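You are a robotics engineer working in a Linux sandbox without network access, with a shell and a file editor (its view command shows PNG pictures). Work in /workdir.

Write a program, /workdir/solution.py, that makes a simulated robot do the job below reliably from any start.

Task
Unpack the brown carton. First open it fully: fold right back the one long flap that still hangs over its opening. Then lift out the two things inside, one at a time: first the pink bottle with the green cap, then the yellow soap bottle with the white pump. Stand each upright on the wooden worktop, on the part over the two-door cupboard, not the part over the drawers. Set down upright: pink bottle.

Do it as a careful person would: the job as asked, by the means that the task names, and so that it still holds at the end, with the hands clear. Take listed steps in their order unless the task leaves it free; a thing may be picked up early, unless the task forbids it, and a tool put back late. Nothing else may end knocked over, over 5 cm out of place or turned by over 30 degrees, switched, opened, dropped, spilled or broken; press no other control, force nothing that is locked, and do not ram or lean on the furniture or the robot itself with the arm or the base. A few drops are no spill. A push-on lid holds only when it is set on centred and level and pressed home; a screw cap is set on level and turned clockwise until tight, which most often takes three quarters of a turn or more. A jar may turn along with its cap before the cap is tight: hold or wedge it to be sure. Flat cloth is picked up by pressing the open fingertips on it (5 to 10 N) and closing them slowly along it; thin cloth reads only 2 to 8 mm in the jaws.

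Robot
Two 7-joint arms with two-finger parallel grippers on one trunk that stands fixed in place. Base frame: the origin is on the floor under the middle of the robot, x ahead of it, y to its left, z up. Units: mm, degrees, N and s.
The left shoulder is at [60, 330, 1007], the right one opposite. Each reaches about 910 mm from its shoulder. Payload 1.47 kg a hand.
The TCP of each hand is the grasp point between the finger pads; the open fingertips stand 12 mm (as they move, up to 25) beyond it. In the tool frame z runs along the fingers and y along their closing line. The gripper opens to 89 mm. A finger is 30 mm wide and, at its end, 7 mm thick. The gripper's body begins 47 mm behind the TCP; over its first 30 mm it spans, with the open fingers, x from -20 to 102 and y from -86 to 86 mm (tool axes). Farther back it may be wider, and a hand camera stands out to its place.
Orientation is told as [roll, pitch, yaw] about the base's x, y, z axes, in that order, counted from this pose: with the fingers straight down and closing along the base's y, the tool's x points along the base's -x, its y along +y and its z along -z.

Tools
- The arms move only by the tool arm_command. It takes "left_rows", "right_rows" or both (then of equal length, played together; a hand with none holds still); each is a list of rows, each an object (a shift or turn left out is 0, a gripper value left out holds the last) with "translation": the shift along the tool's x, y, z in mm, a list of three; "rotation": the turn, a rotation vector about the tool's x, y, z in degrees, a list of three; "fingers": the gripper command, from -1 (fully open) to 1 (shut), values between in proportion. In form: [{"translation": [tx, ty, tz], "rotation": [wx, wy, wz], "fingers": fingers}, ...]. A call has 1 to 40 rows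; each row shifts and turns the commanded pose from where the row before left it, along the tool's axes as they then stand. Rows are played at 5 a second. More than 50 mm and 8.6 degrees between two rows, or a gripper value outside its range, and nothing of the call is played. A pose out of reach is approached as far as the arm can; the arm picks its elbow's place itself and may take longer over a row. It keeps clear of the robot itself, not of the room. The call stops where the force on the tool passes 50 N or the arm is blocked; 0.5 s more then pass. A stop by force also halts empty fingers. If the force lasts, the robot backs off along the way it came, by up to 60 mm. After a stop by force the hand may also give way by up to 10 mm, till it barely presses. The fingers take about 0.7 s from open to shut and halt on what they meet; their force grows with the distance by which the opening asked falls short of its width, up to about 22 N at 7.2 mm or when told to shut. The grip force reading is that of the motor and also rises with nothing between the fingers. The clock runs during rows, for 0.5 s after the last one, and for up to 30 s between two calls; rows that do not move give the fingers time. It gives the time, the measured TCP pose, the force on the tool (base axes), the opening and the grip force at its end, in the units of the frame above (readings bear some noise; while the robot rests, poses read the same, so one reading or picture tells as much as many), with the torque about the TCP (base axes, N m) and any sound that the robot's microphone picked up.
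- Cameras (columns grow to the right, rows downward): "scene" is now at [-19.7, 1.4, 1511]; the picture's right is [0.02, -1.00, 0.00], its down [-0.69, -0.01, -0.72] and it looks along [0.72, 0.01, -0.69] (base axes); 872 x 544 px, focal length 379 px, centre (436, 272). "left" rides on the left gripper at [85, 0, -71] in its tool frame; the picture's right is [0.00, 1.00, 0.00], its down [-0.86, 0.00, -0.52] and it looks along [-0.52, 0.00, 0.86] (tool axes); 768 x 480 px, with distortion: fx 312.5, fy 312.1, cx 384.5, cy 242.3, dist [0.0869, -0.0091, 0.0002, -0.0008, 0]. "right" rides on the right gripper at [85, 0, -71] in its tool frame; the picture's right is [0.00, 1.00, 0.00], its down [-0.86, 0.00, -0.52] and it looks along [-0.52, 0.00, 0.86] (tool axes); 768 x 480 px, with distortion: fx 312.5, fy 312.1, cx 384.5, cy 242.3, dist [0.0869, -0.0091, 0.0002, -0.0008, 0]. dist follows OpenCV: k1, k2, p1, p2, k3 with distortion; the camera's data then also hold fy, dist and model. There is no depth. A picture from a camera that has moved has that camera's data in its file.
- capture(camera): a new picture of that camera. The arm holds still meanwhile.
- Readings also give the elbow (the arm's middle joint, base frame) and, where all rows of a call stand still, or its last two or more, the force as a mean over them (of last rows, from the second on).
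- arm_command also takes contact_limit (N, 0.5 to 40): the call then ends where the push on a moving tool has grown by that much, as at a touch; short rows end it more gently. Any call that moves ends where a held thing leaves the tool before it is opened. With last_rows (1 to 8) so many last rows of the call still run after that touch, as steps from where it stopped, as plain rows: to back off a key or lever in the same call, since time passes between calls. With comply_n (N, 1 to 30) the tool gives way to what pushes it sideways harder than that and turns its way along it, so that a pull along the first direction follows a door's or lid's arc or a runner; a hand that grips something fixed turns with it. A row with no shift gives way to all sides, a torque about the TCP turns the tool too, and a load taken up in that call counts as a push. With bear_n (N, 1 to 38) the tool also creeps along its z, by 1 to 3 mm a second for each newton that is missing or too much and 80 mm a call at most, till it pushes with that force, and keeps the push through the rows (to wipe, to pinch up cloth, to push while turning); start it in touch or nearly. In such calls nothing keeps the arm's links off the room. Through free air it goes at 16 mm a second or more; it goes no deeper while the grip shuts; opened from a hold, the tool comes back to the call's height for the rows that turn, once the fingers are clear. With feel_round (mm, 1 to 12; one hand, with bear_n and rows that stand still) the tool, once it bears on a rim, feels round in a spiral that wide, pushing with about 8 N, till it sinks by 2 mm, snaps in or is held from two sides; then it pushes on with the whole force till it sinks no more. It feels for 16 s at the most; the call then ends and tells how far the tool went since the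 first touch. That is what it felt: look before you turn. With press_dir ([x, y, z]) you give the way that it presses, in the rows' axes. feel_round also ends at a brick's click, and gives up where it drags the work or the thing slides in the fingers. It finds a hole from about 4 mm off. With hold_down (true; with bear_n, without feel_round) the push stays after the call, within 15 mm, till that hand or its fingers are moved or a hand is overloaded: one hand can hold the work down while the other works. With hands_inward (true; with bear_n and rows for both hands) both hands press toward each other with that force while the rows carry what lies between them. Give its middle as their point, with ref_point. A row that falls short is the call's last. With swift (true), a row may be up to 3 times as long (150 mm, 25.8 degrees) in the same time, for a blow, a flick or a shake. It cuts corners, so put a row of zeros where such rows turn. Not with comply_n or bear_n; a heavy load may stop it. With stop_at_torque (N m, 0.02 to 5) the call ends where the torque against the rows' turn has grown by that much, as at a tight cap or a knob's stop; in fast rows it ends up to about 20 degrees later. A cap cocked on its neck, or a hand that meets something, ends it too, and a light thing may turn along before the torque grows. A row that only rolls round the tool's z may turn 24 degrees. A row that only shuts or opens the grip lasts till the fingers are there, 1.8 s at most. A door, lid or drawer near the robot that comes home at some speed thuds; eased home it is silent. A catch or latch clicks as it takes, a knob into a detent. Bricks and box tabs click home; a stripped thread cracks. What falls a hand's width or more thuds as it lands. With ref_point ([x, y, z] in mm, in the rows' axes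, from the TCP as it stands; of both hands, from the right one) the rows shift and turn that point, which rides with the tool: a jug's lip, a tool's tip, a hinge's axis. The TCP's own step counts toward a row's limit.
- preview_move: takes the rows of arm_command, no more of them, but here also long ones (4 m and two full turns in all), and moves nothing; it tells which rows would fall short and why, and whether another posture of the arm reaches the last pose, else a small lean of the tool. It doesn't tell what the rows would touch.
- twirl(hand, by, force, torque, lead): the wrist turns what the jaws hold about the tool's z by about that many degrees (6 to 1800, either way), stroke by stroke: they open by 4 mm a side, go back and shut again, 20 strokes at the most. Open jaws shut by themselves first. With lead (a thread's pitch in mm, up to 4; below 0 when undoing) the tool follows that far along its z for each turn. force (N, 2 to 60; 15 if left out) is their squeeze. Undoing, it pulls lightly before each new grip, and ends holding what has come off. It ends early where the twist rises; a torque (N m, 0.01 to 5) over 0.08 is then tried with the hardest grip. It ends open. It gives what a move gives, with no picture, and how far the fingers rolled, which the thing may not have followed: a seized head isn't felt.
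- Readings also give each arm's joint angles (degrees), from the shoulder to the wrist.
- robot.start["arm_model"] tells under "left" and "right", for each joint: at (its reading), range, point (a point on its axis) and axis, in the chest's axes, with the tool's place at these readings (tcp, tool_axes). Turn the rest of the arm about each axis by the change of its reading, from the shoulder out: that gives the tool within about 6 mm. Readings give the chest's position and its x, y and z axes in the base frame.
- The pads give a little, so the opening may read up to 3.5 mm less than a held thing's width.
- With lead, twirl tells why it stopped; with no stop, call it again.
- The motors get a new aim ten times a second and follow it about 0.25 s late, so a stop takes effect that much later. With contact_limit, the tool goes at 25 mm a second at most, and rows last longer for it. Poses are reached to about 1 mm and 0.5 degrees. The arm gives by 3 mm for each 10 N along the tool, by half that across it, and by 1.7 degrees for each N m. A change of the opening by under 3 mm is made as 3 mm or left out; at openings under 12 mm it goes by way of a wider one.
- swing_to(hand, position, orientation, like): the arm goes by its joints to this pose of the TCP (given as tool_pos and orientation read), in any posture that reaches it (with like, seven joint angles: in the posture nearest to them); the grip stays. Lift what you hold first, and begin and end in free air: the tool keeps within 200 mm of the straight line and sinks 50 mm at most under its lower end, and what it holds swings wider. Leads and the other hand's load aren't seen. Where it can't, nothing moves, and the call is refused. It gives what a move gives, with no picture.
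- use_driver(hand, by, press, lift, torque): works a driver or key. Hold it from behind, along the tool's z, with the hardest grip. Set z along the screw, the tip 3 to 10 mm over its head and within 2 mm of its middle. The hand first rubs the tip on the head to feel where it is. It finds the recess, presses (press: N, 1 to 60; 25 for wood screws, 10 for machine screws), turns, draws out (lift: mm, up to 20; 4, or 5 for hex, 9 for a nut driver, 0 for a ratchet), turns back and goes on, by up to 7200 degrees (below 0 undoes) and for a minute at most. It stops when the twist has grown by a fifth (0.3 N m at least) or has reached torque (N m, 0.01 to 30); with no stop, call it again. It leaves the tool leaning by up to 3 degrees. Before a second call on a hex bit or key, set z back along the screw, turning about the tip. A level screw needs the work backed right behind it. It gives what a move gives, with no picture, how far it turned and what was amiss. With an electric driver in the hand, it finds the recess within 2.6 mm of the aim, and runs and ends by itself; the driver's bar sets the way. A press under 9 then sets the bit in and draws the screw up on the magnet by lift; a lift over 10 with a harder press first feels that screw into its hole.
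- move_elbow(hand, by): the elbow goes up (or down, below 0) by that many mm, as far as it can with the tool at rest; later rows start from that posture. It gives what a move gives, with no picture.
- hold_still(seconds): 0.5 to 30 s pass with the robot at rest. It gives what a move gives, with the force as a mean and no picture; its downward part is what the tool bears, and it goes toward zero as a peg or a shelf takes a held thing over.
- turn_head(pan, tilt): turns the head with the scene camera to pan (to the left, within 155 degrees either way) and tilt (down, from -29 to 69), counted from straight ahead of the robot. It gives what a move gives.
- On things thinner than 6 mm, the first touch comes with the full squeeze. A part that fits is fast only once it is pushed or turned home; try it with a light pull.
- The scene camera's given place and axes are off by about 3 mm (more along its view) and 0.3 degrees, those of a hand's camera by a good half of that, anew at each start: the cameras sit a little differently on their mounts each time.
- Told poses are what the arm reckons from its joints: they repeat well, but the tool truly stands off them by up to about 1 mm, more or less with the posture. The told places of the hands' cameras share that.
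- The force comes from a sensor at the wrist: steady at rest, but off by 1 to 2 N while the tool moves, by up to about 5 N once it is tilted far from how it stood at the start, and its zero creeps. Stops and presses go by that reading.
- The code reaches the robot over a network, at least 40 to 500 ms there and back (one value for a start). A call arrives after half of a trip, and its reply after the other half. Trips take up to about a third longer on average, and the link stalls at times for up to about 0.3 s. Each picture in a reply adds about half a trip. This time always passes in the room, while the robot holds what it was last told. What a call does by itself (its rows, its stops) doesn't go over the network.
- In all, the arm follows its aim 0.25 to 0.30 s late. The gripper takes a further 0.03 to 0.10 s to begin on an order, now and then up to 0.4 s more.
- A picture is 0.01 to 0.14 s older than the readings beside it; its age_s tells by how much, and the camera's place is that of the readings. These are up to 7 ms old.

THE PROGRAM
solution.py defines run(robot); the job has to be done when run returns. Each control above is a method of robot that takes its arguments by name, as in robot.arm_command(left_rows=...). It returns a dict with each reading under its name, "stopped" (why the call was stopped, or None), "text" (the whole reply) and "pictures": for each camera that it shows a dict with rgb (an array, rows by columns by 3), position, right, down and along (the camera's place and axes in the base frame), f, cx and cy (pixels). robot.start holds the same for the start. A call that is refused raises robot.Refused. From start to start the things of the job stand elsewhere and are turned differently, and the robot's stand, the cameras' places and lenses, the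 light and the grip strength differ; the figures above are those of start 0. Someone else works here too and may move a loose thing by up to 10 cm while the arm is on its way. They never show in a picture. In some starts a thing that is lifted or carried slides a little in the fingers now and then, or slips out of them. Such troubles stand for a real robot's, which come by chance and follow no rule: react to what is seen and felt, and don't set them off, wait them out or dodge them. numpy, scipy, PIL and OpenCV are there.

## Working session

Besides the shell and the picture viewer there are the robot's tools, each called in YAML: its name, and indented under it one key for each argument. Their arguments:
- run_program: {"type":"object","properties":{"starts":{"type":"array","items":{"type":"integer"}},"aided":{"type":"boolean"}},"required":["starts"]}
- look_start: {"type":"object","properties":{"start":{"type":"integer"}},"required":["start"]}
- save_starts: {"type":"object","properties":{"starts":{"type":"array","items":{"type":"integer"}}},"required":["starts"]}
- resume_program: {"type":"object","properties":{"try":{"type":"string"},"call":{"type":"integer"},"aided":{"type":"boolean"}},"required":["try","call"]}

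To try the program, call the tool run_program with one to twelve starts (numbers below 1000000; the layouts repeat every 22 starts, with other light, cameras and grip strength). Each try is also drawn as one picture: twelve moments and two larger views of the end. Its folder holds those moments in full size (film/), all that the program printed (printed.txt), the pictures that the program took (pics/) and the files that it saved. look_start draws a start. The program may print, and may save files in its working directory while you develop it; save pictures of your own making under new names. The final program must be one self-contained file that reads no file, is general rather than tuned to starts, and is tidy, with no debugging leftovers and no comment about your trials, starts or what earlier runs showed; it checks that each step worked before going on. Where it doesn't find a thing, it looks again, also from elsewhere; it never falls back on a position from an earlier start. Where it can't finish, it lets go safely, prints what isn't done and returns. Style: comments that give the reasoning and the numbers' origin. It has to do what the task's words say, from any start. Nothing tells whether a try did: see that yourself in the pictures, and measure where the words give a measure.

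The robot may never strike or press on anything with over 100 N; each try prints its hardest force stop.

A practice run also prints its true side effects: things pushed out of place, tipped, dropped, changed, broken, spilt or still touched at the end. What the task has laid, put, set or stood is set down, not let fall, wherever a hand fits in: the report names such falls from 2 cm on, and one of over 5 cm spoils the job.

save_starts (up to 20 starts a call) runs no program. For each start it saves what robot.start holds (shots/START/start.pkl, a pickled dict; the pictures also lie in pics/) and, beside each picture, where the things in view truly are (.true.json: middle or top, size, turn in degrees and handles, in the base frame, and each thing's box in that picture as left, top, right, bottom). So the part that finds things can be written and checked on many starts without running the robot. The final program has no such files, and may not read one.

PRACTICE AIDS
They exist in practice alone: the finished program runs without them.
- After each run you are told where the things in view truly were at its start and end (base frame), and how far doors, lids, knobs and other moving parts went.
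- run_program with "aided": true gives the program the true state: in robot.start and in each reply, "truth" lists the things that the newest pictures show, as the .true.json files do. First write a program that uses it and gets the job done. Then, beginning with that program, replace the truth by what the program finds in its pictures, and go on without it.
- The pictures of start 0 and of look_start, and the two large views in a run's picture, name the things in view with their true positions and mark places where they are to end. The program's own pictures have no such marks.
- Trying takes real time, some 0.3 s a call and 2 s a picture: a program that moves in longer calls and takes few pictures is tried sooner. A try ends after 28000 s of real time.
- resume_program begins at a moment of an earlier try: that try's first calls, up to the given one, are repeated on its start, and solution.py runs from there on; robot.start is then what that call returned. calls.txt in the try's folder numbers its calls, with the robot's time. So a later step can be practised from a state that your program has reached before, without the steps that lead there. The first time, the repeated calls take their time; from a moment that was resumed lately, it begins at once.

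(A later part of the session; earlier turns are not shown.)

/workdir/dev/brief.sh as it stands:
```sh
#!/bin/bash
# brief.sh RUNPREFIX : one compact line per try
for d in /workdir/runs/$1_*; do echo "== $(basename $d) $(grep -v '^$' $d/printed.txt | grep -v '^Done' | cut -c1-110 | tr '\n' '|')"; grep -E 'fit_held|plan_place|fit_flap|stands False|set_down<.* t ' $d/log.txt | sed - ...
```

run_program:
  starts: [100,101,102,103,104,105,106,107,108,109]

```text
start 100: the program ran to its end; ended at 118 s after 57 calls; force stops 0; side effects: none; picture: runs/009_start100/film.png
truly, at the start (base frame, mm): right outer carton flap middle [776.0, -81.0, 1076.0], turned to 35.0 degrees (shut 0.0, open 170.0); conditioner bottle middle [730.0, -31.0, 972.0], turned 0.0 degrees; supply cupboard worktop top [798.0, 50.0, 870.0], turned -90.0 degrees; hand soap bottle middle [730.0, -131.0, 945.0], turned 0.0 degrees; left outer carton flap middle [616.0, -81.0, 1060.0], turned to 170.0 degrees (shut 0.0, open 170.0); rear inner carton flap middle [730.0, 70.0, 1056.0], turned to 170.0 degrees (shut 0.0, open 170.0); conditioner bottle flip lid middle [730.0, -31.0, 1075.0], turned to -0.0 degrees (shut 0.0, open 150.0)
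truly, at the end (base frame, mm): right outer carton flap middle [844.0, -81.0, 1060.0], turned to 170.0 degrees (shut 0.0, open 170.0); conditioner bottle middle [584.0, 105.0, 967.0], turned 10.0 degrees; supply cupboard worktop top [798.0, 50.0, 870.0], turned -90.0 degrees; hand soap bottle middle [593.0, -305.0, 940.0], turned -27.0 degrees; soap pump middle [586.0, -306.0, 1028.0], slid to -0.0 (shut 0.0, open 13.0); conditioner bottle flip lid middle [584.0, 104.0, 1070.0], turned to -0.0 degrees (shut 0.0, open 150.0)
truly, parts that move: right outer carton flap turns from 0 (shut) to 170 (open) degrees: 35 at the start, 35 to 170 on the way, 170 at the end; left outer carton flap turns from 0 (shut) to 170 (open) degrees: 170 at the start, 170 to 170 on the way, 170 at the end; rear inner carton flap turns from 0 (shut) to 170 (open) degrees: 170 at the start, 170 to 170 on the way, 170 at the end; conditioner bottle flip lid turns from 0 (shut) to 150 (open) degrees: -0 at the start, -0 to 0.1 on the way, -0 at the end; soap pump slides from 0 (shut) to 13 (open) mm: -0 at the start, -0 to -0 on the way, -0 at the end; front inner carton flap turns from 0 (shut) to 170 (open) degrees: 170 at the start, 170 to 170 on the way, 170 at the end; spray bottle trigger turns from 0 (shut) to 20 (open) degrees: -0 at the start, -0 to -0 on the way, -0 at the end; ink pad lid turns from 0 (shut) to 180 (open) degrees: 180 at the start, 180 to 180 on the way, 180 at the end
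Done: the carton is open and both bottles stand on the worktop over the cupboard.

start 101: the program ran to its end; ended at 117 s after 57 calls; force stops 0; side effects: none; picture: runs/009_start101/film.png
truly, at the start (base frame, mm): right outer carton flap middle [776.0, 20.0, 1076.0], turned to 35.0 degrees (shut 0.0, open 170.0); conditioner bottle middle [730.0, 70.0, 972.0], turned 0.0 degrees; hand soap bottle middle [730.0, -30.0, 945.0], turned 0.0 degrees; left outer carton flap middle [616.0, 20.0, 1060.0], turned to 170.0 degrees (shut 0.0, open 170.0); conditioner bottle flip lid middle [730.0, 70.0, 1075.0], turned to -0.0 degrees (shut 0.0, open 150.0); rear inner carton flap middle [730.0, 171.0, 1056.0], turned to 170.0 degrees (shut 0.0, open 170.0); soap pump middle [724.0, -34.0, 1033.0], slid to -0.0 (shut 0.0, open 13.0)
truly, at the end (base frame, mm): right outer carton flap middle [844.0, 20.0, 1060.0], turned to 170.0 degrees (shut 0.0, open 170.0); conditioner bottle middle [581.0, 349.0, 967.0], turned 31.0 degrees; hand soap bottle middle [593.0, -212.0, 940.0], turned -19.0 degrees; conditioner bottle flip lid middle [581.0, 349.0, 1070.0], turned to -0.0 degrees (shut 0.0, open 150.0); soap pump middle [587.0, -214.0, 1028.0], slid to -0.0 (shut 0.0, open 13.0)
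truly, parts that move: right outer carton flap turns from 0 (shut) to 170 (open) degrees: 35 at the start, 35 to 170 on the way, 170 at the end; left outer carton flap turns from 0 (shut) to 170 (open) degrees: 170 at the start, 170 to 170 on the way, 170 at the end; conditioner bottle flip lid turns from 0 (shut) to 150 (open) degrees: -0 at the start, -0 to 0.1 on the way, -0 at the end; rear inner carton flap turns from 0 (shut) to 170 (open) degrees: 170 at the start, 170 to 170 on the way, 170 at the end; soap pump slides from 0 (shut) to 13 (open) mm: -0 at the start, -0 to -0 on the way, -0 at the end; front inner carton flap turns from 0 (shut) to 170 (open) degrees: 170 at the start, 170 to 170 on the way, 170 at the end; spray bottle trigger turns from 0 (shut) to 20 (open) degrees: -0 at the start, -0 to -0 on the way, -0 at the end; print key slides from 0 (shut) to 2 (open) mm: -0 at the start, -0 to -0 on the way, -0 at the end
Done: the carton is open and both bottles stand on the worktop over the cupboard.

start 102: the program ran to its end; ended at 107 s after 57 calls; force stops 0; side effects: none; picture: runs/009_start102/film.png
truly, at the start (base frame, mm): right outer carton flap middle [735.0, -50.0, 1076.0], turned to 35.0 degrees (shut 0.0, open 170.0); conditioner bottle middle [689.0, 0.0, 972.0], turned 0.0 degrees; hand soap bottle middle [689.0, -100.0, 945.0], turned 0.0 degrees; left outer carton flap middle [575.0, -50.0, 1060.0], turned to 170.0 degrees (shut 0.0, open 170.0); rear inner carton flap middle [689.0, 101.0, 1056.0], turned to 170.0 degrees (shut 0.0, open 170.0); front inner carton flap middle [689.0, -201.0, 1056.0], turned to 170.0 degrees (shut 0.0, open 170.0); soap pump middle [683.0, -104.0, 1033.0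], slid to -0.0 (shut 0.0, open 13.0); conditioner bottle flip lid middle [689.0, 0.0, 1075.0], turned to -0.0 degrees (shut 0.0, open 150.0)
truly, at the end (base frame, mm): right outer carton flap middle [803.0, -50.0, 1060.0], turned to 170.0 degrees (shut 0.0, open 170.0); conditioner bottle middle [639.0, 352.0, 967.0], turned 29.0 degrees; hand soap bottle middle [641.0, -323.0, 940.0], turned -24.0 degrees; conditioner bottle flip lid middle [639.0, 352.0, 1070.0], turned to -0.0 degrees (shut 0.0, open 150.0); soap pump middle [634.0, -324.0, 1028.0], slid to -0.0 (shut 0.0, open 13.0)
truly, parts that move: right outer carton flap turns from 0 (shut) to 170 (open) degrees: 35 at the start, 35 to 170 on the way, 170 at the end; left outer carton flap turns from 0 (shut) to 170 (open) degrees: 170 at the start, 170 to 170 on the way, 170 at the end; rear inner carton flap turns from 0 (shut) to 170 (open) degrees: 170 at the start, 170 to 170 on the way, 170 at the end; front inner carton flap turns from 0 (shut) to 170 (open) degrees: 170 at the start, 170 to 170 on the way, 170 at the end; soap pump slides from 0 (shut) to 13 (open) mm: -0 at the start, -0 to -0 on the way, -0 at the end; conditioner bottle flip lid turns from 0 (shut) to 150 (open) degrees: -0 at the start, -0 to -0 on the way, -0 at the end; spray bottle trigger turns from 0 (shut) to 20 (open) degrees: -0 at the start, -0 to -0 on the way, -0 at the end; print key slides from 0 (shut) to 2 (open) mm: -0 at the start, -0 to -0 on the way, -0 at the end
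Done: the carton is open and both bottles stand on the worktop over the cupboard.

start 103: the program ran to its end; ended at 159 s after 89 calls; force stops 0; side effects: hand soap was dropped, not set down; hand soap bottle was let fall 15 cm into its place; picture: runs/009_start103/film.png
truly, at the start (base frame, mm): right outer carton flap middle [654.0, -50.0, 1076.0], turned to 35.0 degrees (shut 0.0, open 170.0); conditioner bottle middle [608.0, 0.0, 972.0], turned 0.0 degrees; hand soap bottle middle [608.0, -100.0, 945.0], turned 0.0 degrees; left outer carton flap middle [494.0, -50.0, 1060.0], turned to 170.0 degrees (shut 0.0, open 170.0); front inner carton flap middle [608.0, -201.0, 1056.0], turned to 170.0 degrees (shut 0.0, open 170.0); soap pump middle [602.0, -104.0, 1033.0], slid to -0.0 (shut 0.0, open 13.0); conditioner bottle flip lid middle [608.0, 0.0, 1075.0], turned to -0.0 degrees (shut 0.0, open 150.0); rear inner carton flap middle [608.0, 101.0, 1056.0], turned to 170.0 degrees (shut 0.0, open 170.0); printed carton middle [608.0, -50.0, 961.0], turned 0.0 degrees
truly, at the end (base frame, mm): right outer carton flap middle [690.0, -64.0, 1060.0], turned to 170.0 degrees (shut 0.0, open 170.0); conditioner bottle middle [584.0, 354.0, 967.0], turned 34.0 degrees; hand soap bottle middle [539.0, -66.0, 945.0], turned 67.0 degrees; conditioner bottle flip lid middle [585.0, 354.0, 1070.0], turned to -0.0 degrees (shut 0.0, open 150.0); front inner carton flap middle [560.0, -201.0, 1056.0], turned to 170.0 degrees (shut 0.0, open 170.0); left outer carton flap middle [464.0, -38.0, 1060.0], turned to 170.0 degrees (shut 0.0, open 170.0); rear inner carton flap middle [595.0, 99.0, 1056.0], turned to 170.0 degrees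 (shut 0.0, open 170.0); soap pump middle [540.0, -73.0, 1033.0], slid to -0.0 (shut 0.0, open 13.0)
truly, parts that move: right outer carton flap turns from 0 (shut) to 170 (open) degrees: 35 at the start, 35 to 170 on the way, 170 at the end; left outer carton flap turns from 0 (shut) to 170 (open) degrees: 170 at the start, 169.9 to 170 on the way, 170 at the end; front inner carton flap turns from 0 (shut) to 170 (open) degrees: 170 at the start, 170 to 170 on the way, 170 at the end; soap pump slides from 0 (shut) to 13 (open) mm: -0 at the start, -0 to -0 on the way, -0 at the end; conditioner bottle flip lid turns from 0 (shut) to 150 (open) degrees: -0 at the start, -0 to -0 on the way, -0 at the end; rear inner carton flap turns from 0 (shut) to 170 (open) degrees: 170 at the start, 170 to 170 on the way, 170 at the end; spray bottle trigger turns from 0 (shut) to 20 (open) degrees: -0 at the start, -0 to -0 on the way, -0 at the end; print key slides from 0 (shut) to 2 (open) mm: -0 at the start, -0 to -0 on the way, -0 at the end
The pink bottle slipped out of the fingers; taking it again.
The soap bottle slipped out of the fingers; taking it again.
Stopped, as the soap bottle can't be got out of the carton. Not done: stand the soap bottle on the worktop.

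start 104: the program ran to its end; ended at 126 s after 57 calls; force stops 0; side effects: none; picture: runs/009_start104/film.png
truly, at the start (base frame, mm): right outer carton flap middle [678.0, 0.0, 1076.0], turned to 35.0 degrees (shut 0.0, open 170.0); conditioner bottle middle [632.0, 50.0, 972.0], turned 0.0 degrees; hand soap bottle middle [632.0, -50.0, 945.0], turned 0.0 degrees; left outer carton flap middle [518.0, 0.0, 1060.0], turned to 170.0 degrees (shut 0.0, open 170.0); front inner carton flap middle [632.0, -151.0, 1056.0], turned to 170.0 degrees (shut 0.0, open 170.0); soap pump middle [626.0, -54.0, 1033.0], slid to -0.0 (shut 0.0, open 13.0); conditioner bottle flip lid middle [632.0, 50.0, 1075.0], turned to -0.0 degrees (shut 0.0, open 150.0); printed carton middle [632.0, 0.0, 961.0], turned 0.0 degrees; rear inner carton flap middle [632.0, 151.0, 1056.0], turned to 170.0 degrees (shut 0.0, open 170.0)
truly, at the end (base frame, mm): right outer carton flap middle [746.0, 0.0, 1060.0], turned to 170.0 degrees (shut 0.0, open 170.0); conditioner bottle middle [580.0, 401.0, 967.0], turned 28.0 degrees; hand soap bottle middle [587.0, -268.0, 940.0], turned -24.0 degrees; conditioner bottle flip lid middle [580.0, 401.0, 1070.0], turned to -0.0 degrees (shut 0.0, open 150.0); soap pump middle [580.0, -269.0, 1028.0], slid to -0.0 (shut 0.0, open 13.0); rear inner carton flap middle [632.0, 151.0, 1056.0], turned to 170.0 degrees (shut 0.0, open 170.0); front inner carton flap middle [632.0, -151.0, 1056.0], turned to 170.0 degrees (shut 0.0, open 170.0)
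truly, parts that move: right outer carton flap turns from 0 (shut) to 170 (open) degrees: 35 at the start, 35 to 170 on the way, 170 at the end; left outer carton flap turns from 0 (shut) to 170 (open) degrees: 170 at the start, 170 to 170 on the way, 170 at the end; front inner carton flap turns from 0 (shut) to 170 (open) degrees: 170 at the start, 170 to 170 on the way, 170 at the end; soap pump slides from 0 (shut) to 13 (open) mm: -0 at the start, -0 to -0 on the way, -0 at the end; conditioner bottle flip lid turns from 0 (shut) to 150 (open) degrees: -0 at the start, -0 to 0.1 on the way, -0 at the end; rear inner carton flap turns from 0 (shut) to 170 (open) degrees: 170 at the start, 170 to 170 on the way, 170 at the end; spray bottle trigger turns from 0 (shut) to 20 (open) degrees: -0 at the start, -0 to -0 on the way, -0 at the end; print key slides from 0 (shut) to 2 (open) mm: -0 at the start, -0 to -0 on the way, -0 at the end
Done: the carton is open and both bottles stand on the worktop over the cupboard.

start 105: the program ran to its end; ended at 63 s after 36 calls; force stops 0; side effects: conditioner tipped; picture: runs/009_start105/film.png
truly, at the start (base frame, mm): right outer carton flap middle [743.0, -100.0, 1076.0], turned to 35.0 degrees (shut 0.0, open 170.0); conditioner bottle middle [697.0, -50.0, 972.0], turned 0.0 degrees; hand soap bottle middle [697.0, -150.0, 945.0], turned 0.0 degrees; left outer carton flap middle [583.0, -100.0, 1060.0], turned to 170.0 degrees (shut 0.0, open 170.0); rear inner carton flap middle [697.0, 51.0, 1056.0], turned to 170.0 degrees (shut 0.0, open 170.0); conditioner bottle flip lid middle [697.0, -50.0, 1075.0], turned to -0.0 degrees (shut 0.0, open 150.0); front inner carton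 flap middle [697.0, -251.0, 1056.0], turned to 170.0 degrees (shut 0.0, open 170.0); soap pump middle [691.0, -154.0, 1033.0], slid to -0.0 (shut 0.0, open 13.0)
truly, at the end (base frame, mm): right outer carton flap middle [811.0, -100.0, 1060.0], turned to 170.0 degrees (shut 0.0, open 170.0); conditioner bottle middle [552.0, 413.0, 892.0], turned 16.0 degrees; hand soap bottle middle [697.0, -150.0, 945.0], turned 0.0 degrees; conditioner bottle flip lid middle [524.0, 512.0, 892.0], turned to 0.0 degrees (shut 0.0, open 150.0); left outer carton flap middle [583.0, -100.0, 1060.0], turned to 170.0 degrees (shut 0.0, open 170.0); front inner carton flap middle [697.0, -251.0, 1056.0], turned to 170.0 degrees (shut 0.0, open 170.0)
truly, parts that move: right outer carton flap turns from 0 (shut) to 170 (open) degrees: 35 at the start, 35 to 170 on the way, 170 at the end; left outer carton flap turns from 0 (shut) to 170 (open) degrees: 170 at the start, 170 to 170 on the way, 170 at the end; rear inner carton flap turns from 0 (shut) to 170 (open) degrees: 170 at the start, 170 to 170 on the way, 170 at the end; conditioner bottle flip lid turns from 0 (shut) to 150 (open) degrees: -0 at the start, -0 to 0.2 on the way, 0 at the end; front inner carton flap turns from 0 (shut) to 170 (open) degrees: 170 at the start, 170 to 170 on the way, 170 at the end; soap pump slides from 0 (shut) to 13 (open) mm: -0 at the start, -0 to -0 on the way, -0 at the end; spray bottle trigger turns from 0 (shut) to 20 (open) degrees: -0 at the start, -0 to -0 on the way, -0 at the end; print key slides from 0 (shut) to 2 (open) mm: -0 at the start, -0 to -0 on the way, -0 at the end
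Stopped, as the pink bottle fell out of the fingers. Not done: stand the pink bottle on the worktop; stand the soap bottle on the worktop.

start 106: the program ran to its end; ended at 106 s after 57 calls; force stops 0; side effects: none; picture: runs/009_start106/film.png
truly, at the start (base frame, mm): right outer carton flap middle [776.0, -101.0, 1076.0], turned to 35.0 degrees (shut 0.0, open 170.0); conditioner bottle middle [730.0, -51.0, 972.0], turned 0.0 degrees; supply cupboard worktop top [798.0, 50.0, 870.0], turned -90.0 degrees; hand soap bottle middle [730.0, -151.0, 945.0], turned 0.0 degrees; left outer carton flap middle [616.0, -101.0, 1060.0], turned to 170.0 degrees (shut 0.0, open 170.0); rear inner carton flap middle [730.0, 50.0, 1056.0], turned to 170.0 degrees (shut 0.0, open 170.0); conditioner bottle flip lid middle [730.0, -51.0, 1075.0], turned to -0.0 degrees (shut 0.0, open 150.0)
truly, at the end (base frame, mm): right outer carton flap middle [844.0, -101.0, 1060.0], turned to 170.0 degrees (shut 0.0, open 170.0); conditioner bottle middle [585.0, 116.0, 967.0], turned 9.0 degrees; supply cupboard worktop top [798.0, 50.0, 870.0], turned -90.0 degrees; hand soap bottle middle [592.0, -319.0, 940.0], turned -28.0 degrees; soap pump middle [586.0, -319.0, 1028.0], slid to -0.0 (shut 0.0, open 13.0); conditioner bottle flip lid middle [585.0, 115.0, 1070.0], turned to -0.0 degrees (shut 0.0, open 150.0)
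truly, parts that move: right outer carton flap turns from 0 (shut) to 170 (open) degrees: 35 at the start, 35 to 170 on the way, 170 at the end; left outer carton flap turns from 0 (shut) to 170 (open) degrees: 170 at the start, 170 to 170 on the way, 170 at the end; rear inner carton flap turns from 0 (shut) to 170 (open) degrees: 170 at the start, 170 to 170 on the way, 170 at the end; conditioner bottle flip lid turns from 0 (shut) to 150 (open) degrees: -0 at the start, -0 to 0.2 on the way, -0 at the end; soap pump slides from 0 (shut) to 13 (open) mm: -0 at the start, -0 to -0 on the way, -0 at the end; front inner carton flap turns from 0 (shut) to 170 (open) degrees: 170 at the start, 170 to 170 on the way, 170 at the end; spray bottle trigger turns from 0 (shut) to 20 (open) degrees: -0 at the start, -0 to -0 on the way, -0 at the end; ink pad lid turns from 0 (shut) to 180 (open) degrees: 180 at the start, 180 to 180 on the way, 180 at the end
Done: the carton is open and both bottles stand on the worktop over the cupboard.

start 107: the program ran to its end; ended at 131 s after 57 calls; force stops 0; side effects: none; picture: runs/009_start107/film.png
truly, at the start (base frame, mm): right outer carton flap middle [676.0, -50.0, 1076.0], turned to 35.0 degrees (shut 0.0, open 170.0); conditioner bottle middle [630.0, 0.0, 972.0], turned 0.0 degrees; hand soap bottle middle [630.0, -100.0, 945.0], turned 0.0 degrees; left outer carton flap middle [516.0, -50.0, 1060.0], turned to 170.0 degrees (shut 0.0, open 170.0); rear inner carton flap middle [630.0, 101.0, 1056.0], turned to 170.0 degrees (shut 0.0, open 170.0); conditioner bottle flip lid middle [630.0, 0.0, 1075.0], turned to -0.0 degrees (shut 0.0, open 150.0); front inner carton flap middle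 [630.0, -201.0, 1056.0], turned to 170.0 degrees (shut 0.0, open 170.0); soap pump middle [624.0, -104.0, 1033.0], slid to -0.0 (shut 0.0, open 13.0); printed carton middle [630.0, -50.0, 961.0], turned 0.0 degrees
truly, at the end (base frame, mm): right outer carton flap middle [744.0, -50.0, 1060.0], turned to 170.0 degrees (shut 0.0, open 170.0); conditioner bottle middle [588.0, 360.0, 967.0], turned 31.0 degrees; hand soap bottle middle [589.0, -323.0, 940.0], turned -28.0 degrees; conditioner bottle flip lid middle [588.0, 359.0, 1070.0], turned to -0.0 degrees (shut 0.0, open 150.0); soap pump middle [582.0, -324.0, 1028.0], slid to -0.0 (shut 0.0, open 13.0); front inner carton flap middle [630.0, -201.0, 1056.0], turned to 170.0 degrees (shut 0.0, open 170.0); left outer carton flap middle [516.0, -50.0, 1060.0], turned to 170.0 degrees (shut 0.0, open 170.0)
truly, parts that move: right outer carton flap turns from 0 (shut) to 170 (open) degrees: 35 at the start, 35 to 170 on the way, 170 at the end; left outer carton flap turns from 0 (shut) to 170 (open) degrees: 170 at the start, 170 to 170 on the way, 170 at the end; rear inner carton flap turns from 0 (shut) to 170 (open) degrees: 170 at the start, 170 to 170 on the way, 170 at the end; conditioner bottle flip lid turns from 0 (shut) to 150 (open) degrees: -0 at the start, -0 to 0.1 on the way, -0 at the end; front inner carton flap turns from 0 (shut) to 170 (open) degrees: 170 at the start, 170 to 170 on the way, 170 at the end; soap pump slides from 0 (shut) to 13 (open) mm: -0 at the start, -0 to -0 on the way, -0 at the end; spray bottle trigger turns from 0 (shut) to 20 (open) degrees: -0 at the start, -0 to -0 on the way, -0 at the end; print key slides from 0 (shut) to 2 (open) mm: -0 at the start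, -0 to -0 on the way, -0 at the end
Done: the carton is open and both bottles stand on the worktop over the cupboard.

start 108: the program ran to its end; ended at 117 s after 57 calls; force stops 0; side effects: none; picture: runs/009_start108/film.png
truly, at the start (base frame, mm): right outer carton flap middle [712.0, -50.0, 1076.0], turned to 35.0 degrees (shut 0.0, open 170.0); conditioner bottle middle [666.0, 0.0, 972.0], turned 0.0 degrees; hand soap bottle middle [666.0, -100.0, 945.0], turned 0.0 degrees; left outer carton flap middle [552.0, -50.0, 1060.0], turned to 170.0 degrees (shut 0.0, open 170.0); front inner carton flap middle [666.0, -201.0, 1056.0], turned to 170.0 degrees (shut 0.0, open 170.0); soap pump middle [660.0, -104.0, 1033.0], slid to -0.0 (shut 0.0, open 13.0); conditioner bottle flip lid middle [666.0, 0.0, 1075.0], turned to -0.0 degrees (shut 0.0, open 150.0); rear inner carton flap middle [666.0, 101.0, 1056.0], turned to 170.0 degrees (shut 0.0, open 170.0); printed carton middle [666.0, -50.0, 961.0], turned 0.0 degrees
truly, at the end (base frame, mm): right outer carton flap middle [780.0, -50.0, 1060.0], turned to 170.0 degrees (shut 0.0, open 170.0); conditioner bottle middle [587.0, 353.0, 967.0], turned 27.0 degrees; hand soap bottle middle [595.0, -310.0, 940.0], turned -22.0 degrees; conditioner bottle flip lid middle [587.0, 353.0, 1070.0], turned to -0.0 degrees (shut 0.0, open 150.0); soap pump middle [588.0, -311.0, 1028.0], slid to -0.0 (shut 0.0, open 13.0); front inner carton flap middle [666.0, -201.0, 1056.0], turned to 170.0 degrees (shut 0.0, open 170.0)
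truly, parts that move: right outer carton flap turns from 0 (shut) to 170 (open) degrees: 35 at the start, 35 to 170 on the way, 170 at the end; left outer carton flap turns from 0 (shut) to 170 (open) degrees: 170 at the start, 170 to 170 on the way, 170 at the end; front inner carton flap turns from 0 (shut) to 170 (open) degrees: 170 at the start, 170 to 170 on the way, 170 at the end; soap pump slides from 0 (shut) to 13 (open) mm: -0 at the start, -0 to -0 on the way, -0 at the end; conditioner bottle flip lid turns from 0 (shut) to 150 (open) degrees: -0 at the start, -0 to 0.1 on the way, -0 at the end; rear inner carton flap turns from 0 (shut) to 170 (open) degrees: 170 at the start, 170 to 170 on the way, 170 at the end; spray bottle trigger turns from 0 (shut) to 20 (open) degrees: -0 at the start, -0 to -0 on the way, -0 at the end; print key slides from 0 (shut) to 2 (open) mm: -0 at the start, -0 to -0 on the way, -0 at the end
Done: the carton is open and both bottles stand on the worktop over the cupboard.

start 109: the program ran to its end; ended at 126 s after 78 calls; force stops 0; side effects: hand soap was dropped, not set down; hand soap bottle was let fall 13 cm into its place; picture: runs/009_start109/film.png
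truly, at the start (base frame, mm): right outer carton flap middle [805.0, -50.0, 1076.0], turned to 35.0 degrees (shut 0.0, open 170.0); conditioner bottle middle [759.0, 0.0, 972.0], turned 0.0 degrees; hand soap bottle middle [759.0, -100.0, 945.0], turned 0.0 degrees; left outer carton flap middle [645.0, -50.0, 1060.0], turned to 170.0 degrees (shut 0.0, open 170.0)
truly, at the end (base frame, mm): right outer carton flap middle [865.0, -62.0, 1060.0], turned to 170.0 degrees (shut 0.0, open 170.0); conditioner bottle middle [590.0, 352.0, 967.0], turned 30.0 degrees; supply cupboard worktop top [798.0, 50.0, 870.0], turned -90.0 degrees; hand soap bottle middle [724.0, -141.0, 945.0], turned 0.0 degrees; conditioner bottle flip lid middle [590.0, 351.0, 1070.0], turned to -0.0 degrees (shut 0.0, open 150.0)
truly, parts that move: right outer carton flap turns from 0 (shut) to 170 (open) degrees: 35 at the start, 35 to 170 on the way, 170 at the end; left outer carton flap turns from 0 (shut) to 170 (open) degrees: 170 at the start, 169.9 to 170 on the way, 170 at the end; conditioner bottle flip lid turns from 0 (shut) to 150 (open) degrees: -0 at the start, -0 to 0.1 on the way, -0 at the end; soap pump slides from 0 (shut) to 13 (open) mm: -0 at the start, -0 to -0 on the way, -0 at the end; front inner carton flap turns from 0 (shut) to 170 (open) degrees: 170 at the start, 170 to 170 on the way, 170 at the end; rear inner carton flap turns from 0 (shut) to 170 (open) degrees: 170 at the start, 170 to 170 on the way, 170 at the end; spray bottle trigger turns from 0 (shut) to 20 (open) degrees: -0 at the start, -0 to -0 on the way, -0 at the end; print key slides from 0 (shut) to 2 (open) mm: -0 at the start, -0 to -0 on the way, -0 at the end
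The soap bottle slipped out of the fingers; taking it again.
Stopped, as the soap bottle can't be got out of the carton. Not done: stand the soap bottle on the worktop.
```

```bash
cd /workdir; dev/brief.sh 009; f(){ sed -E 's/ q \[[^]]*\]//; s/ [0-9.]+s$//' | cut -c1-190; }; echo; sed -n '/plan_place/,$p' runs/009_start105/log.txt | f; echo 103; sed -n '/plan_place/,$p' runs/009_start103/log.txt | grep -v 'carton_q\|front_e\|cupb\|capture'| f | head -52
```

```text
== 009_start100 
 flap 171.  PLACE [585.1 105.  872.1] yaw 10 room 66  [-0.51, 0.36, 0.86]  [-0.64, 0.4, 0.85]  [0.65, -0.17, 0.85]  DOWN z1069.3 op40.8 stopped  PLACE [ 593.1 -303.   872.1] yaw -27 room 70  [5.95, -1.04, 0.86]  [2.87, 0.23, 0.82]  [-0.58, -0.48, 0.84]  DOWN z1020.5 op30.4 stopped 
== 009_start101 
 flap 171.  PLACE [583.1 348.  869.1] yaw 31 room 61  [2.04, 0.49, 0.83]  [0.81, 0.68, 0.83]  [3.78, 1.0, 0.82]  DOWN z1068.4 op40.8 stopped  PLACE [ 591.1 -212.   869.1] yaw -20 room 74  [3.14, -0.91, 0.85]  [-0.7, 0.23, 0.84]  [-2.74, -0.96, 0.82]  DOWN z1017.6 op30.8 stopped 
== 009_start102 
 flap 171.  PLACE [640.  351.  873.5] yaw 29 room 62  [2.8, 0.33, 0.85]  [0.75, 2.15, 0.8]  [0.55, 1.65, 0.81]  DOWN z1073.4 op40.9 stopped  PLACE [ 640.  -321.   873.5] yaw -27 room 68  [4.76, -0.8, 0.85]  [8.17, 1.05, 0.78]  [3.39, 1.52, 0.79]  DOWN z1021.3 op30.4 stopped 
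== 009_start103 The pink bottle slipped out of the fingers; taking it again.|The soap bottle slipped out of the fingers; taking it again.|Stopped, as the soap bottle can't be got out of the carton. Not done: stand the soap bottle on the worktop.|
 flap 171.  PLACE [588.  354.  871.1] yaw 31 room 62  PLACE [588.  354.  871.1] yaw 31 room 62  [3.76, -0.13, 0.84]  [2.15, 0.65, 0.82]  [2.33, 0.11, 0.83]  DOWN z1072.4 op40.4 stopped  PLACE [ 580.  -318.   871.1] yaw -29 room 68  PLACE [ 580.  -326.   871.1] yaw -29 room 60  PLACE [ 580.  -326.   871.1] yaw -29 room 60  PLACE [ 580.  -326.   871.1] yaw -29 room 60  PLACE [ 580.  -326.   871.1] yaw -29 room 60 
== 009_start104 
 flap 168.  PLACE [580.  402.  870.3] yaw 35 room 63  [3.55, -0.32, 0.83]  [3.08, -0.46, 0.82]  [6.53, 0.66, 0.81]  DOWN z1075.0 op40.3 stopped  PLACE [ 588.  -267.   870.3] yaw -24 room 68  [2.61, -0.81, 0.86]  [-2.77, -0.48, 0.82]  [-0.7, -1.14, 0.81]  DOWN z1015.2 op30.8 stopped 
== 009_start105 Stopped, as the pink bottle fell out of the fingers. Not done: stand the pink bottle on the worktop; stand the|
 flap 168.  PLACE [588.  304.  869.4] yaw 27 room 61  [-2.89, -1.31, 0.82]  [-3.83, -2.82, 0.79] 
== 009_start106 
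 flap 171.  PLACE [586.  113.  865.6] yaw 11 room 59  [-3.24, -2.52, 0.81]  [-4.45, -2.24, 0.82]  [-4.47, -2.28, 0.84]  DOWN z1065.6 op40.3 stopped  PLACE [ 594.  -319.   865.6] yaw -28 room 72  [3.9, -1.1, 0.85]  [1.29, 1.65, 0.81]  [-0.77, 0.85, 0.81]  DOWN z1013.7 op30.7 stopped 
== 009_start107 
 flap 168.  PLACE [588. 358. 867.] yaw 31 room 61  [-2.83, -1.04, 0.83]  [-5.8, -3.82, 0.78]  [-5.58, -3.58, 0.8]  DOWN z1066.8 op40.3 stopped  PLACE [ 588. -322.  867.] yaw -29 room 76  [1.26, -0.4, 0.88]  [-4.58, -2.6, 0.84]  [-3.27, -2.28, 0.82]  DOWN z1015.1 op30.7 stopped 
== 009_start108 
 flap 168.  PLACE [590.1 351.  871.9] yaw 31 room 62  [-2.92, -0.76, 0.84]  [2.31, 1.35, 0.8]  [2.63, 1.45, 0.79]  DOWN z1077.0 op40.7 stopped  PLACE [ 598.1 -308.   871.9] yaw -27 room 72  [1.64, -0.34, 0.86]  [8.94, 2.49, 0.77]  [15.6, 0.78, 0.78]  DOWN z1034.7 op24.4 stopped 
== 009_start109 The soap bottle slipped out of the fingers; taking it again.|Stopped, as the soap bottle can't be got out of the carton. Not done: stand the soap bottle on the worktop.|
 flap 174.  PLACE [591.2 351.  872.5] yaw 31 room 65  [-0.14, -1.13, 0.82]  [4.37, 3.47, 0.79]  [5.41, 3.34, 0.78]  DOWN z1072.8 op40.3 stopped  PLACE [ 599.2 -233.   872.5] yaw -21 room 69  PLACE [ 599.2 -241.   872.5] yaw -22 room 68  PLACE [ 599.2 -241.   872.5] yaw -22 room 68  PLACE [ 599.2 -249.   872.5] yaw -23 room 72  PLACE [ 599.2 -249.   872.5] yaw -23 room 72 

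     plan_place [588.  304.  869.4] yaw 27 room 61
take<unpack l 7 t 45.9 [692.8, -41.9, 1070.6] [-0.1, 34.8, 125.8] F [-0.4, -1.7, 0.7] op 69.9 
set_opening<take l 2 t 47.3 [692.5, -42.2, 1070.7] [-0.2, 34.8, 125.7] F [-0.8, -1.7, 0.9] op 40.5 
lift<unpack l 11 t 50.3 [664.2, -24.2, 1290.5] [-5.1, 43.9, 122.4] F [-0.9, -2.4, -2.0] op 40.5 
see_hold<lift capture {'camera': 'scene'}
     fit_held [-2.89, -1.31, 0.82]
carry<carry_over l 16 t 54.3 [578.8, 308.7, 1288.4] [-0.2, 34.8, 152.6] F [-0.5, -1.5, -3.1] op 40.5 
see_hold<deliver capture {'camera': 'scene'}
     fit_held [-3.83, -2.82, 0.79]
carry<set_down l 8 t 56.5 [579.6, 309.7, 1126.3] [-0.2, 35.0, 152.5] F [-0.6, -1.3, 0.4] op 0.0 stopped in row 8 (left hand): the held thing left the tool; the commanded pose is now the meas
set_opening<release l 2 t 58.1 [579.4, 309.7, 1126.5] [-0.2, 35.0, 152.5] F [-0.6, -1.2, 0.2] op 69.9 
back_off<release l 4 t 59.5 [543.8, 327.9, 1183.6] [-0.2, 35.0, 152.5] F [-0.7, -1.3, 0.2] op 69.9 
rest<let_go l 7 t 61.5 [329.7, 400.1, 1249.8] [-0.2, 30.0, 179.9] F [-0.2, -0.3, -0.6] op 69.9 
rest<let_go r 2 t 62.5 [329.6, -400.1, 1250.0] [0.1, 30.2, -179.8] F [0.6, -0.7, -1.0] op 88.8 
103
     plan_place [588.  354.  871.1] yaw 31 room 62
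take<unpack l 6 t 47.4 [602.2, 6.6, 1076.7] [0.0, 35.0, 127.9] F [-0.8, -0.6, 0.5] op 70.0 
set_opening<take l 2 t 48.9 [602.4, 6.8, 1077.0] [0.0, 35.1, 128.0] F [-0.6, -0.6, 0.3] op 40.8 
lift<unpack l 11 t 50.6 [602.1, 7.0, 1154.6] [-0.1, 34.9, 128.0] F [-0.4, -0.6, 0.1] op 0.0 stopped in row 5 (left hand): the held thing left the tool; the commanded pose is now the measured
set_opening<release l 2 t 52.3 [602.2, 7.3, 1154.8] [-0.1, 35.1, 128.0] F [-0.6, -0.5, 0.5] op 70.0 
back_off<release l 4 t 53.8 [577.4, 39.0, 1211.7] [-0.1, 35.1, 128.0] F [-0.6, -0.6, 0.0] op 70.0 
look_inside<reach_for l 2 t 55.1 [587.6, 28.1, 1201.2] [0.1, 49.8, 127.5] F [-1.0, -0.6, 0.4] op 70.0 
     fit_top [609.1  -2.8 876.1] yaw -2.9 0.95
     plan_grasp [ 602.5    6.5 1075.8] heading -55 tilt 35 gap 19.2
reach_for<unpack l 2 t 56.8 [582.7, 35.4, 1125.7] [-0.4, 35.2, 125.1] F [-0.8, -0.5, 0.8] op 70.0 
     fit_top [608.3  -2.4 876.1] yaw 0.3 0.94
     fit_top [608.6  -2.5 876.1] yaw -0.5 0.94
     plan_place [588.  354.  871.1] yaw 31 room 62
take<unpack l 7 t 60.9 [601.9, 6.0, 1074.5] [0.2, 34.8, 125.3] F [-1.1, -0.6, 0.4] op 70.0 
set_opening<take l 2 t 62.6 [601.8, 6.1, 1074.3] [0.2, 34.8, 125.3] F [-0.5, -0.6, 0.5] op 40.8 
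lift<unpack l 11 t 65.5 [602.6, 6.2, 1292.0] [0.2, 34.7, 125.5] F [-0.6, -0.7, -3.0] op 40.4 
     fit_held [3.76, -0.13, 0.84]
carry<carry_over l 16 t 69.8 [579.4, 357.6, 1291.3] [0.8, 34.9, 156.8] F [-0.5, -1.4, -3.0] op 40.4 
     fit_held [2.15, 0.65, 0.82]
carry<set_down l 8 t 72.5 [577.7, 359.1, 1109.0] [0.0, 34.8, 156.8] F [-0.5, -0.7, -3.0] op 40.4 
     fit_held [2.33, 0.11, 0.83]
set_down<deliver l 28 t 77.4 [578.5, 357.2, 1072.4] [0.0, 34.8, 156.7] F [-0.4, -0.7, -2.0] op 40.4 stopped in row 19 (left hand): the force on the tool changed by as much as was asked; the 
set_opening<release l 2 t 78.9 [578.9, 357.2, 1072.3] [-0.1, 34.9, 156.7] F [-0.4, -0.8, 0.0] op 84.0 
back_off<release l 4 t 80.4 [541.7, 373.5, 1129.8] [-0.1, 35.0, 156.7] F [-0.3, -0.6, 0.0] op 84.0 
rest<deliver l 8 t 82.7 [330.9, 399.8, 1249.4] [0.4, 29.9, -179.6] F [0.4, -0.5, -0.3] op 84.0 
     stands True
look_inside<reach_for r 10 t 87.0 [582.6, -129.7, 1201.2] [-0.1, 50.1, -130.3] F [0.5, -1.7, -0.5] op 42.4 
     fit_top [607.3 -97.8 876.1] yaw 0.8 0.91
     plan_grasp [ 608.6  -96.2 1023.9] heading 51 tilt 12 gap 10.7
reach_for<unpack r 5 t 90.3 [600.8, -105.8, 1083.2] [0.0, 11.8, -129.3] F [-0.1, -0.8, -0.1] op 42.4 
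     fit_top [605.7 -99.1 876.1] yaw -0.6 0.90
     fit_top [606.8 -98.1 876.1] yaw 0.9 0.89
     plan_place [ 580.  -318.   871.1] yaw -29 room 68
take<unpack r 7 t 94.1 [607.7, -95.7, 1024.5] [0.0, 11.8, -129.3] F [-0.2, -0.7, -0.1] op 42.4 
set_opening<take r 2 t 95.4 [608.5, -95.8, 1024.7] [-0.1, 11.9, -129.3] F [0.7, -1.1, 2.0] op 30.4 
lift<unpack r 11 t 98.4 [594.1, -102.3, 1245.3] [2.9, 16.8, -128.6] F [0.0, -0.7, -0.6] op 0.0 stopped in row 11 (right hand): the held thing left the tool; the commanded pose is now the mea
set_opening<release r 2 t 100.7 [593.8, -102.4, 1244.6] [2.9, 16.9, -128.6] F [-0.2, -1.2, -0.3] op 42.0 
back_off<release r 4 t 102.0 [585.1, -109.6, 1278.7] [2.9, 16.9, -128.6] F [0.0, -1.0, -0.2] op 42.0 
look_inside<reach_for r 5 t 104.1 [582.2, -127.5, 1201.5] [0.1, 50.0, -129.6] F [0.2, -1.4, -0.7] op 42.0 
look_inside<reach_for r 4 t 106.2 [505.2, -120.1, 1200.2] [0.2, 49.9, -161.0] F [-0.8, -1.7, -2.1] op 42.0 
     fit_top [538.6 -64.7 876.1] yaw 66.8 0.92
     plan_grasp [ 538.5  -62.5 1023.9] heading 94 tilt 12 gap -1.5
reach_for<unpack r 11 t 109.8 [540.1, -74.4, 1083.6] [-0.1, 12.0, -86.4] F [0.2, -0.2, 0.6] op 42.0 
     fit_top [537.5 -65.8 876.1] yaw 67.7 0.92
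     fit_top [538.  -65.1 876.1] yaw 67.8 0.90
     plan_place [ 580.  -326.   871.1] yaw -29 room 60
take<unpack r 7 t 113.7 [539.2, -64.9, 1031.9] [-0.1, 12.1, -86.0] F [1.0, -0.3, 0.5] op 42.0 stopped in row 7 (right hand): the force on the tool changed by as much as was asked; the comman
set_opening<release r 2 t 114.8 [538.1, -64.8, 1032.4] [-0.1, 12.1, -86.0] F [1.2, -0.7, 1.0] op 42.0 
back_off<release r 4 t 116.3 [538.5, -80.0, 1100.5] [0.0, 12.1, -86.0] F [0.4, -0.4, 0.2] op 42.0 
look_inside<reach_for r 8 t 119.4 [545.0, -124.5, 1201.5] [0.3, 50.0, -136.3] F [0.2, -1.6, -0.5] op 42.0 
     fit_top [537.3 -64.8 876.1] yaw 67.8 0.91
     plan_grasp [ 537.4  -62.6 1023.9] heading 88 tilt 12 gap -1.5
```

```bash
cd /workdir; f(){ sed -E 's/ q \[[^]]*\]//; s/ [0-9.]+s$//' | cut -c1-190; }; sed -n '/look_inside<reach_for r/,$p' runs/009_start109/log.txt | grep -v 'front_e\|cupb\|capture'| f | head -30; ls runs/009_start10[359]/pics/*.png | sed 's/.*start//; s/.png//; s/pics.//' | tr '\n' ' '
```

```text
look_inside<reach_for r 13 t 71.2 [736.6, -129.6, 1202.9] [0.0, 50.0, -129.8] F [0.2, 0.0, -0.4] op 42.2 
     carton_quality [761.4 -49.1 872.5   0.1 170. ] 0.98
     fit_top [761.4 -99.  877.5] yaw 0.4 0.92
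     plan_grasp [ 760.7  -99.9 1025.4] heading 50 tilt 22 gap 3.0
reach_for<unpack r 4 t 73.3 [746.1, -117.7, 1079.6] [0.1, 22.0, -129.2] F [0.2, 0.1, -0.3] op 42.2 
     fit_top [760.5 -99.8 877.5] yaw -0.2 0.92
     fit_top [761.  -99.3 877.5] yaw 0.4 0.91
     plan_place [ 599.2 -233.   872.5] yaw -21 room 69
take<unpack r 6 t 77.2 [760.8, -99.5, 1025.3] [0.0, 22.0, -129.7] F [0.1, 0.1, -0.3] op 42.2 
set_opening<take r 2 t 79.1 [761.0, -99.6, 1026.2] [0.0, 22.0, -129.7] F [-0.4, 0.3, -0.1] op 30.7 
lift<unpack r 11 t 81.8 [722.5, -112.7, 1243.8] [10.0, 35.0, -125.1] F [0.2, -0.3, -0.5] op 0.0 stopped in row 11 (right hand): the held thing left the tool; the commanded pose is now the me
set_opening<release r 2 t 83.2 [722.6, -112.3, 1243.7] [10.0, 35.1, -125.1] F [0.2, -0.1, -0.3] op 42.2 
back_off<release r 4 t 84.5 [690.1, -137.9, 1299.3] [9.9, 35.0, -125.1] F [0.3, -0.1, -0.3] op 42.2 
look_inside<reach_for r 3 t 85.9 [737.2, -129.1, 1203.1] [-0.1, 49.8, -129.9] F [0.1, 0.0, -0.5] op 42.2 
     carton_quality [753.5 -59.5 872.5   0.2 170. ] 0.98
     fit_top [ 726.4 -138.8  877.5] yaw -0.5 0.92
     plan_grasp [ 727.3 -137.7 1025.4] heading 49 tilt 14 gap -1.4
reach_for<unpack r 5 t 88.2 [718.3, -148.0, 1083.9] [0.4, 14.2, -130.8] F [0.4, -0.1, -0.3] op 42.2 
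     fit_top [ 725.4 -139.1  877.5] yaw -0.1 0.94
     fit_top [ 725.8 -139.1  877.5] yaw -0.4 0.91
     plan_place [ 599.2 -241.   872.5] yaw -22 room 68
take<unpack r 6 t 90.4 [719.2, -146.1, 1074.5] [0.3, 14.2, -130.8] F [0.0, -0.1, 0.1] op 42.2 stopped in row 2 (right hand): the force on the tool changed by as much as was asked; the comman
set_opening<release r 2 t 91.4 [719.2, -146.0, 1075.0] [0.3, 14.3, -130.7] F [-0.1, 0.1, 0.0] op 42.2 
back_off<release r 4 t 92.9 [707.6, -158.0, 1133.4] [0.2, 14.3, -130.6] F [0.2, -0.1, -0.2] op 42.2 
look_inside<reach_for r 5 t 94.6 [729.2, -139.0, 1201.6] [0.0, 50.1, -129.8] F [0.2, -0.4, -0.4] op 42.2 
     carton_quality [753.5 -59.8 872.5   0.3 170. ] 0.98
     fit_top [ 726.3 -139.1  877.5] yaw -0.2 0.94
     plan_grasp [ 727.2 -137.9 1025.4] heading 50 tilt 14 gap -1.4
reach_for<unpack r 5 t 96.7 [717.7, -149.7, 1086.0] [0.0, 13.9, -130.1] F [-0.1, 0.1, 0.5] op 42.2 
     fit_top [ 725.7 -139.3  877.5] yaw -0.2 0.94
103/000_left 103/000_right 103/000_scene 103/010_scene 103/012_right 103/015_right 103/023_right 103/025_scene 103/026_scene 103/028_left 103/031_left 103/040_left 103/042_left 103/047_scene 103/049_scene 103/051_scene 103/057_scene 103/058_scene 103/060_right 103/063_right 103/072_right 103/075_right 103/077_right 103/083_right 103/086_right 103/092_right 103/094_right 103/100_right 103/103_right 105/000_left 105/000_right 105/000_scene 105/010_scene 105/012_right 105/015_right 105/023_right 105/025_scene 105/026_scene 105/028_left 105/031_left 105/036_scene 105/038_scene 109/000_left 109/000_right 109/000_scene 109/010_scene 109/012_right 109/015_right 109/023_right 109/025_scene 109/026_scene 109/028_left 109/031_left 109/036_scene 109/038_scene 109/040_scene 109/046_scene 109/047_scene 109/049_right 109/052_right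 109/061_right 109/063_right 109/069_right 109/072_right 109/078_right 109/080_right 109/086_right 109/089_right 
```

```bash
cd /workdir && ls && cat dev/build.sh && cat dev/brief.sh && wc -l src/*.py
```

```text
dev
pics
runs
shots
solution.py
src
start0
viz
#!/bin/bash
cd /workdir; python - "$@" <<'P'
import glob,sys
parts=[open(f).read().strip('\n') for f in sorted(glob.glob('src/[a-e]_*.py'))]
s='\n\n\n'.join(parts)+'\n'
for f in sys.argv[1:]: s+=open(f'dev/{f}.py').read()
open('solution.py','w').write(s);compile(s,'solution.py','exec');print(len(s.split('\n')),'lines')
P
#!/bin/bash
# brief.sh RUNPREFIX : one compact line per try
for d in /workdir/runs/$1_*; do echo "== $(basename $d) $(grep -v '^$' $d/printed.txt | grep -v '^Done' | cut -c1-110 | tr '\n' '|')"; grep -E 'fit_held|plan_place|fit_flap|stands False|set_down<.* t ' $d/log.txt | sed -E 's/ +fit_held / /; s/ [0-9.]+s$//; s/ +plan_place/ PLACE/; s/ +fit_flap.* ([0-9.]+) *\]/ flap \1/; s/^set_down<[a-z_]+ . [0-9]+ t [0-9.]+ \[[^,]*,[^,]*, ([0-9.]+)\].*op ([0-9.]+) q [^]]*\] *(stopped)?.*/ DOWN z\1 op\2 \3/; /^carry/d' | tr '\n' ' '; echo; done
  241 src/a_head.py
  162 src/b_view.py
  218 src/c_find.py
  235 src/d_arm.py
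  355 src/e_job.py
 1211 total
```

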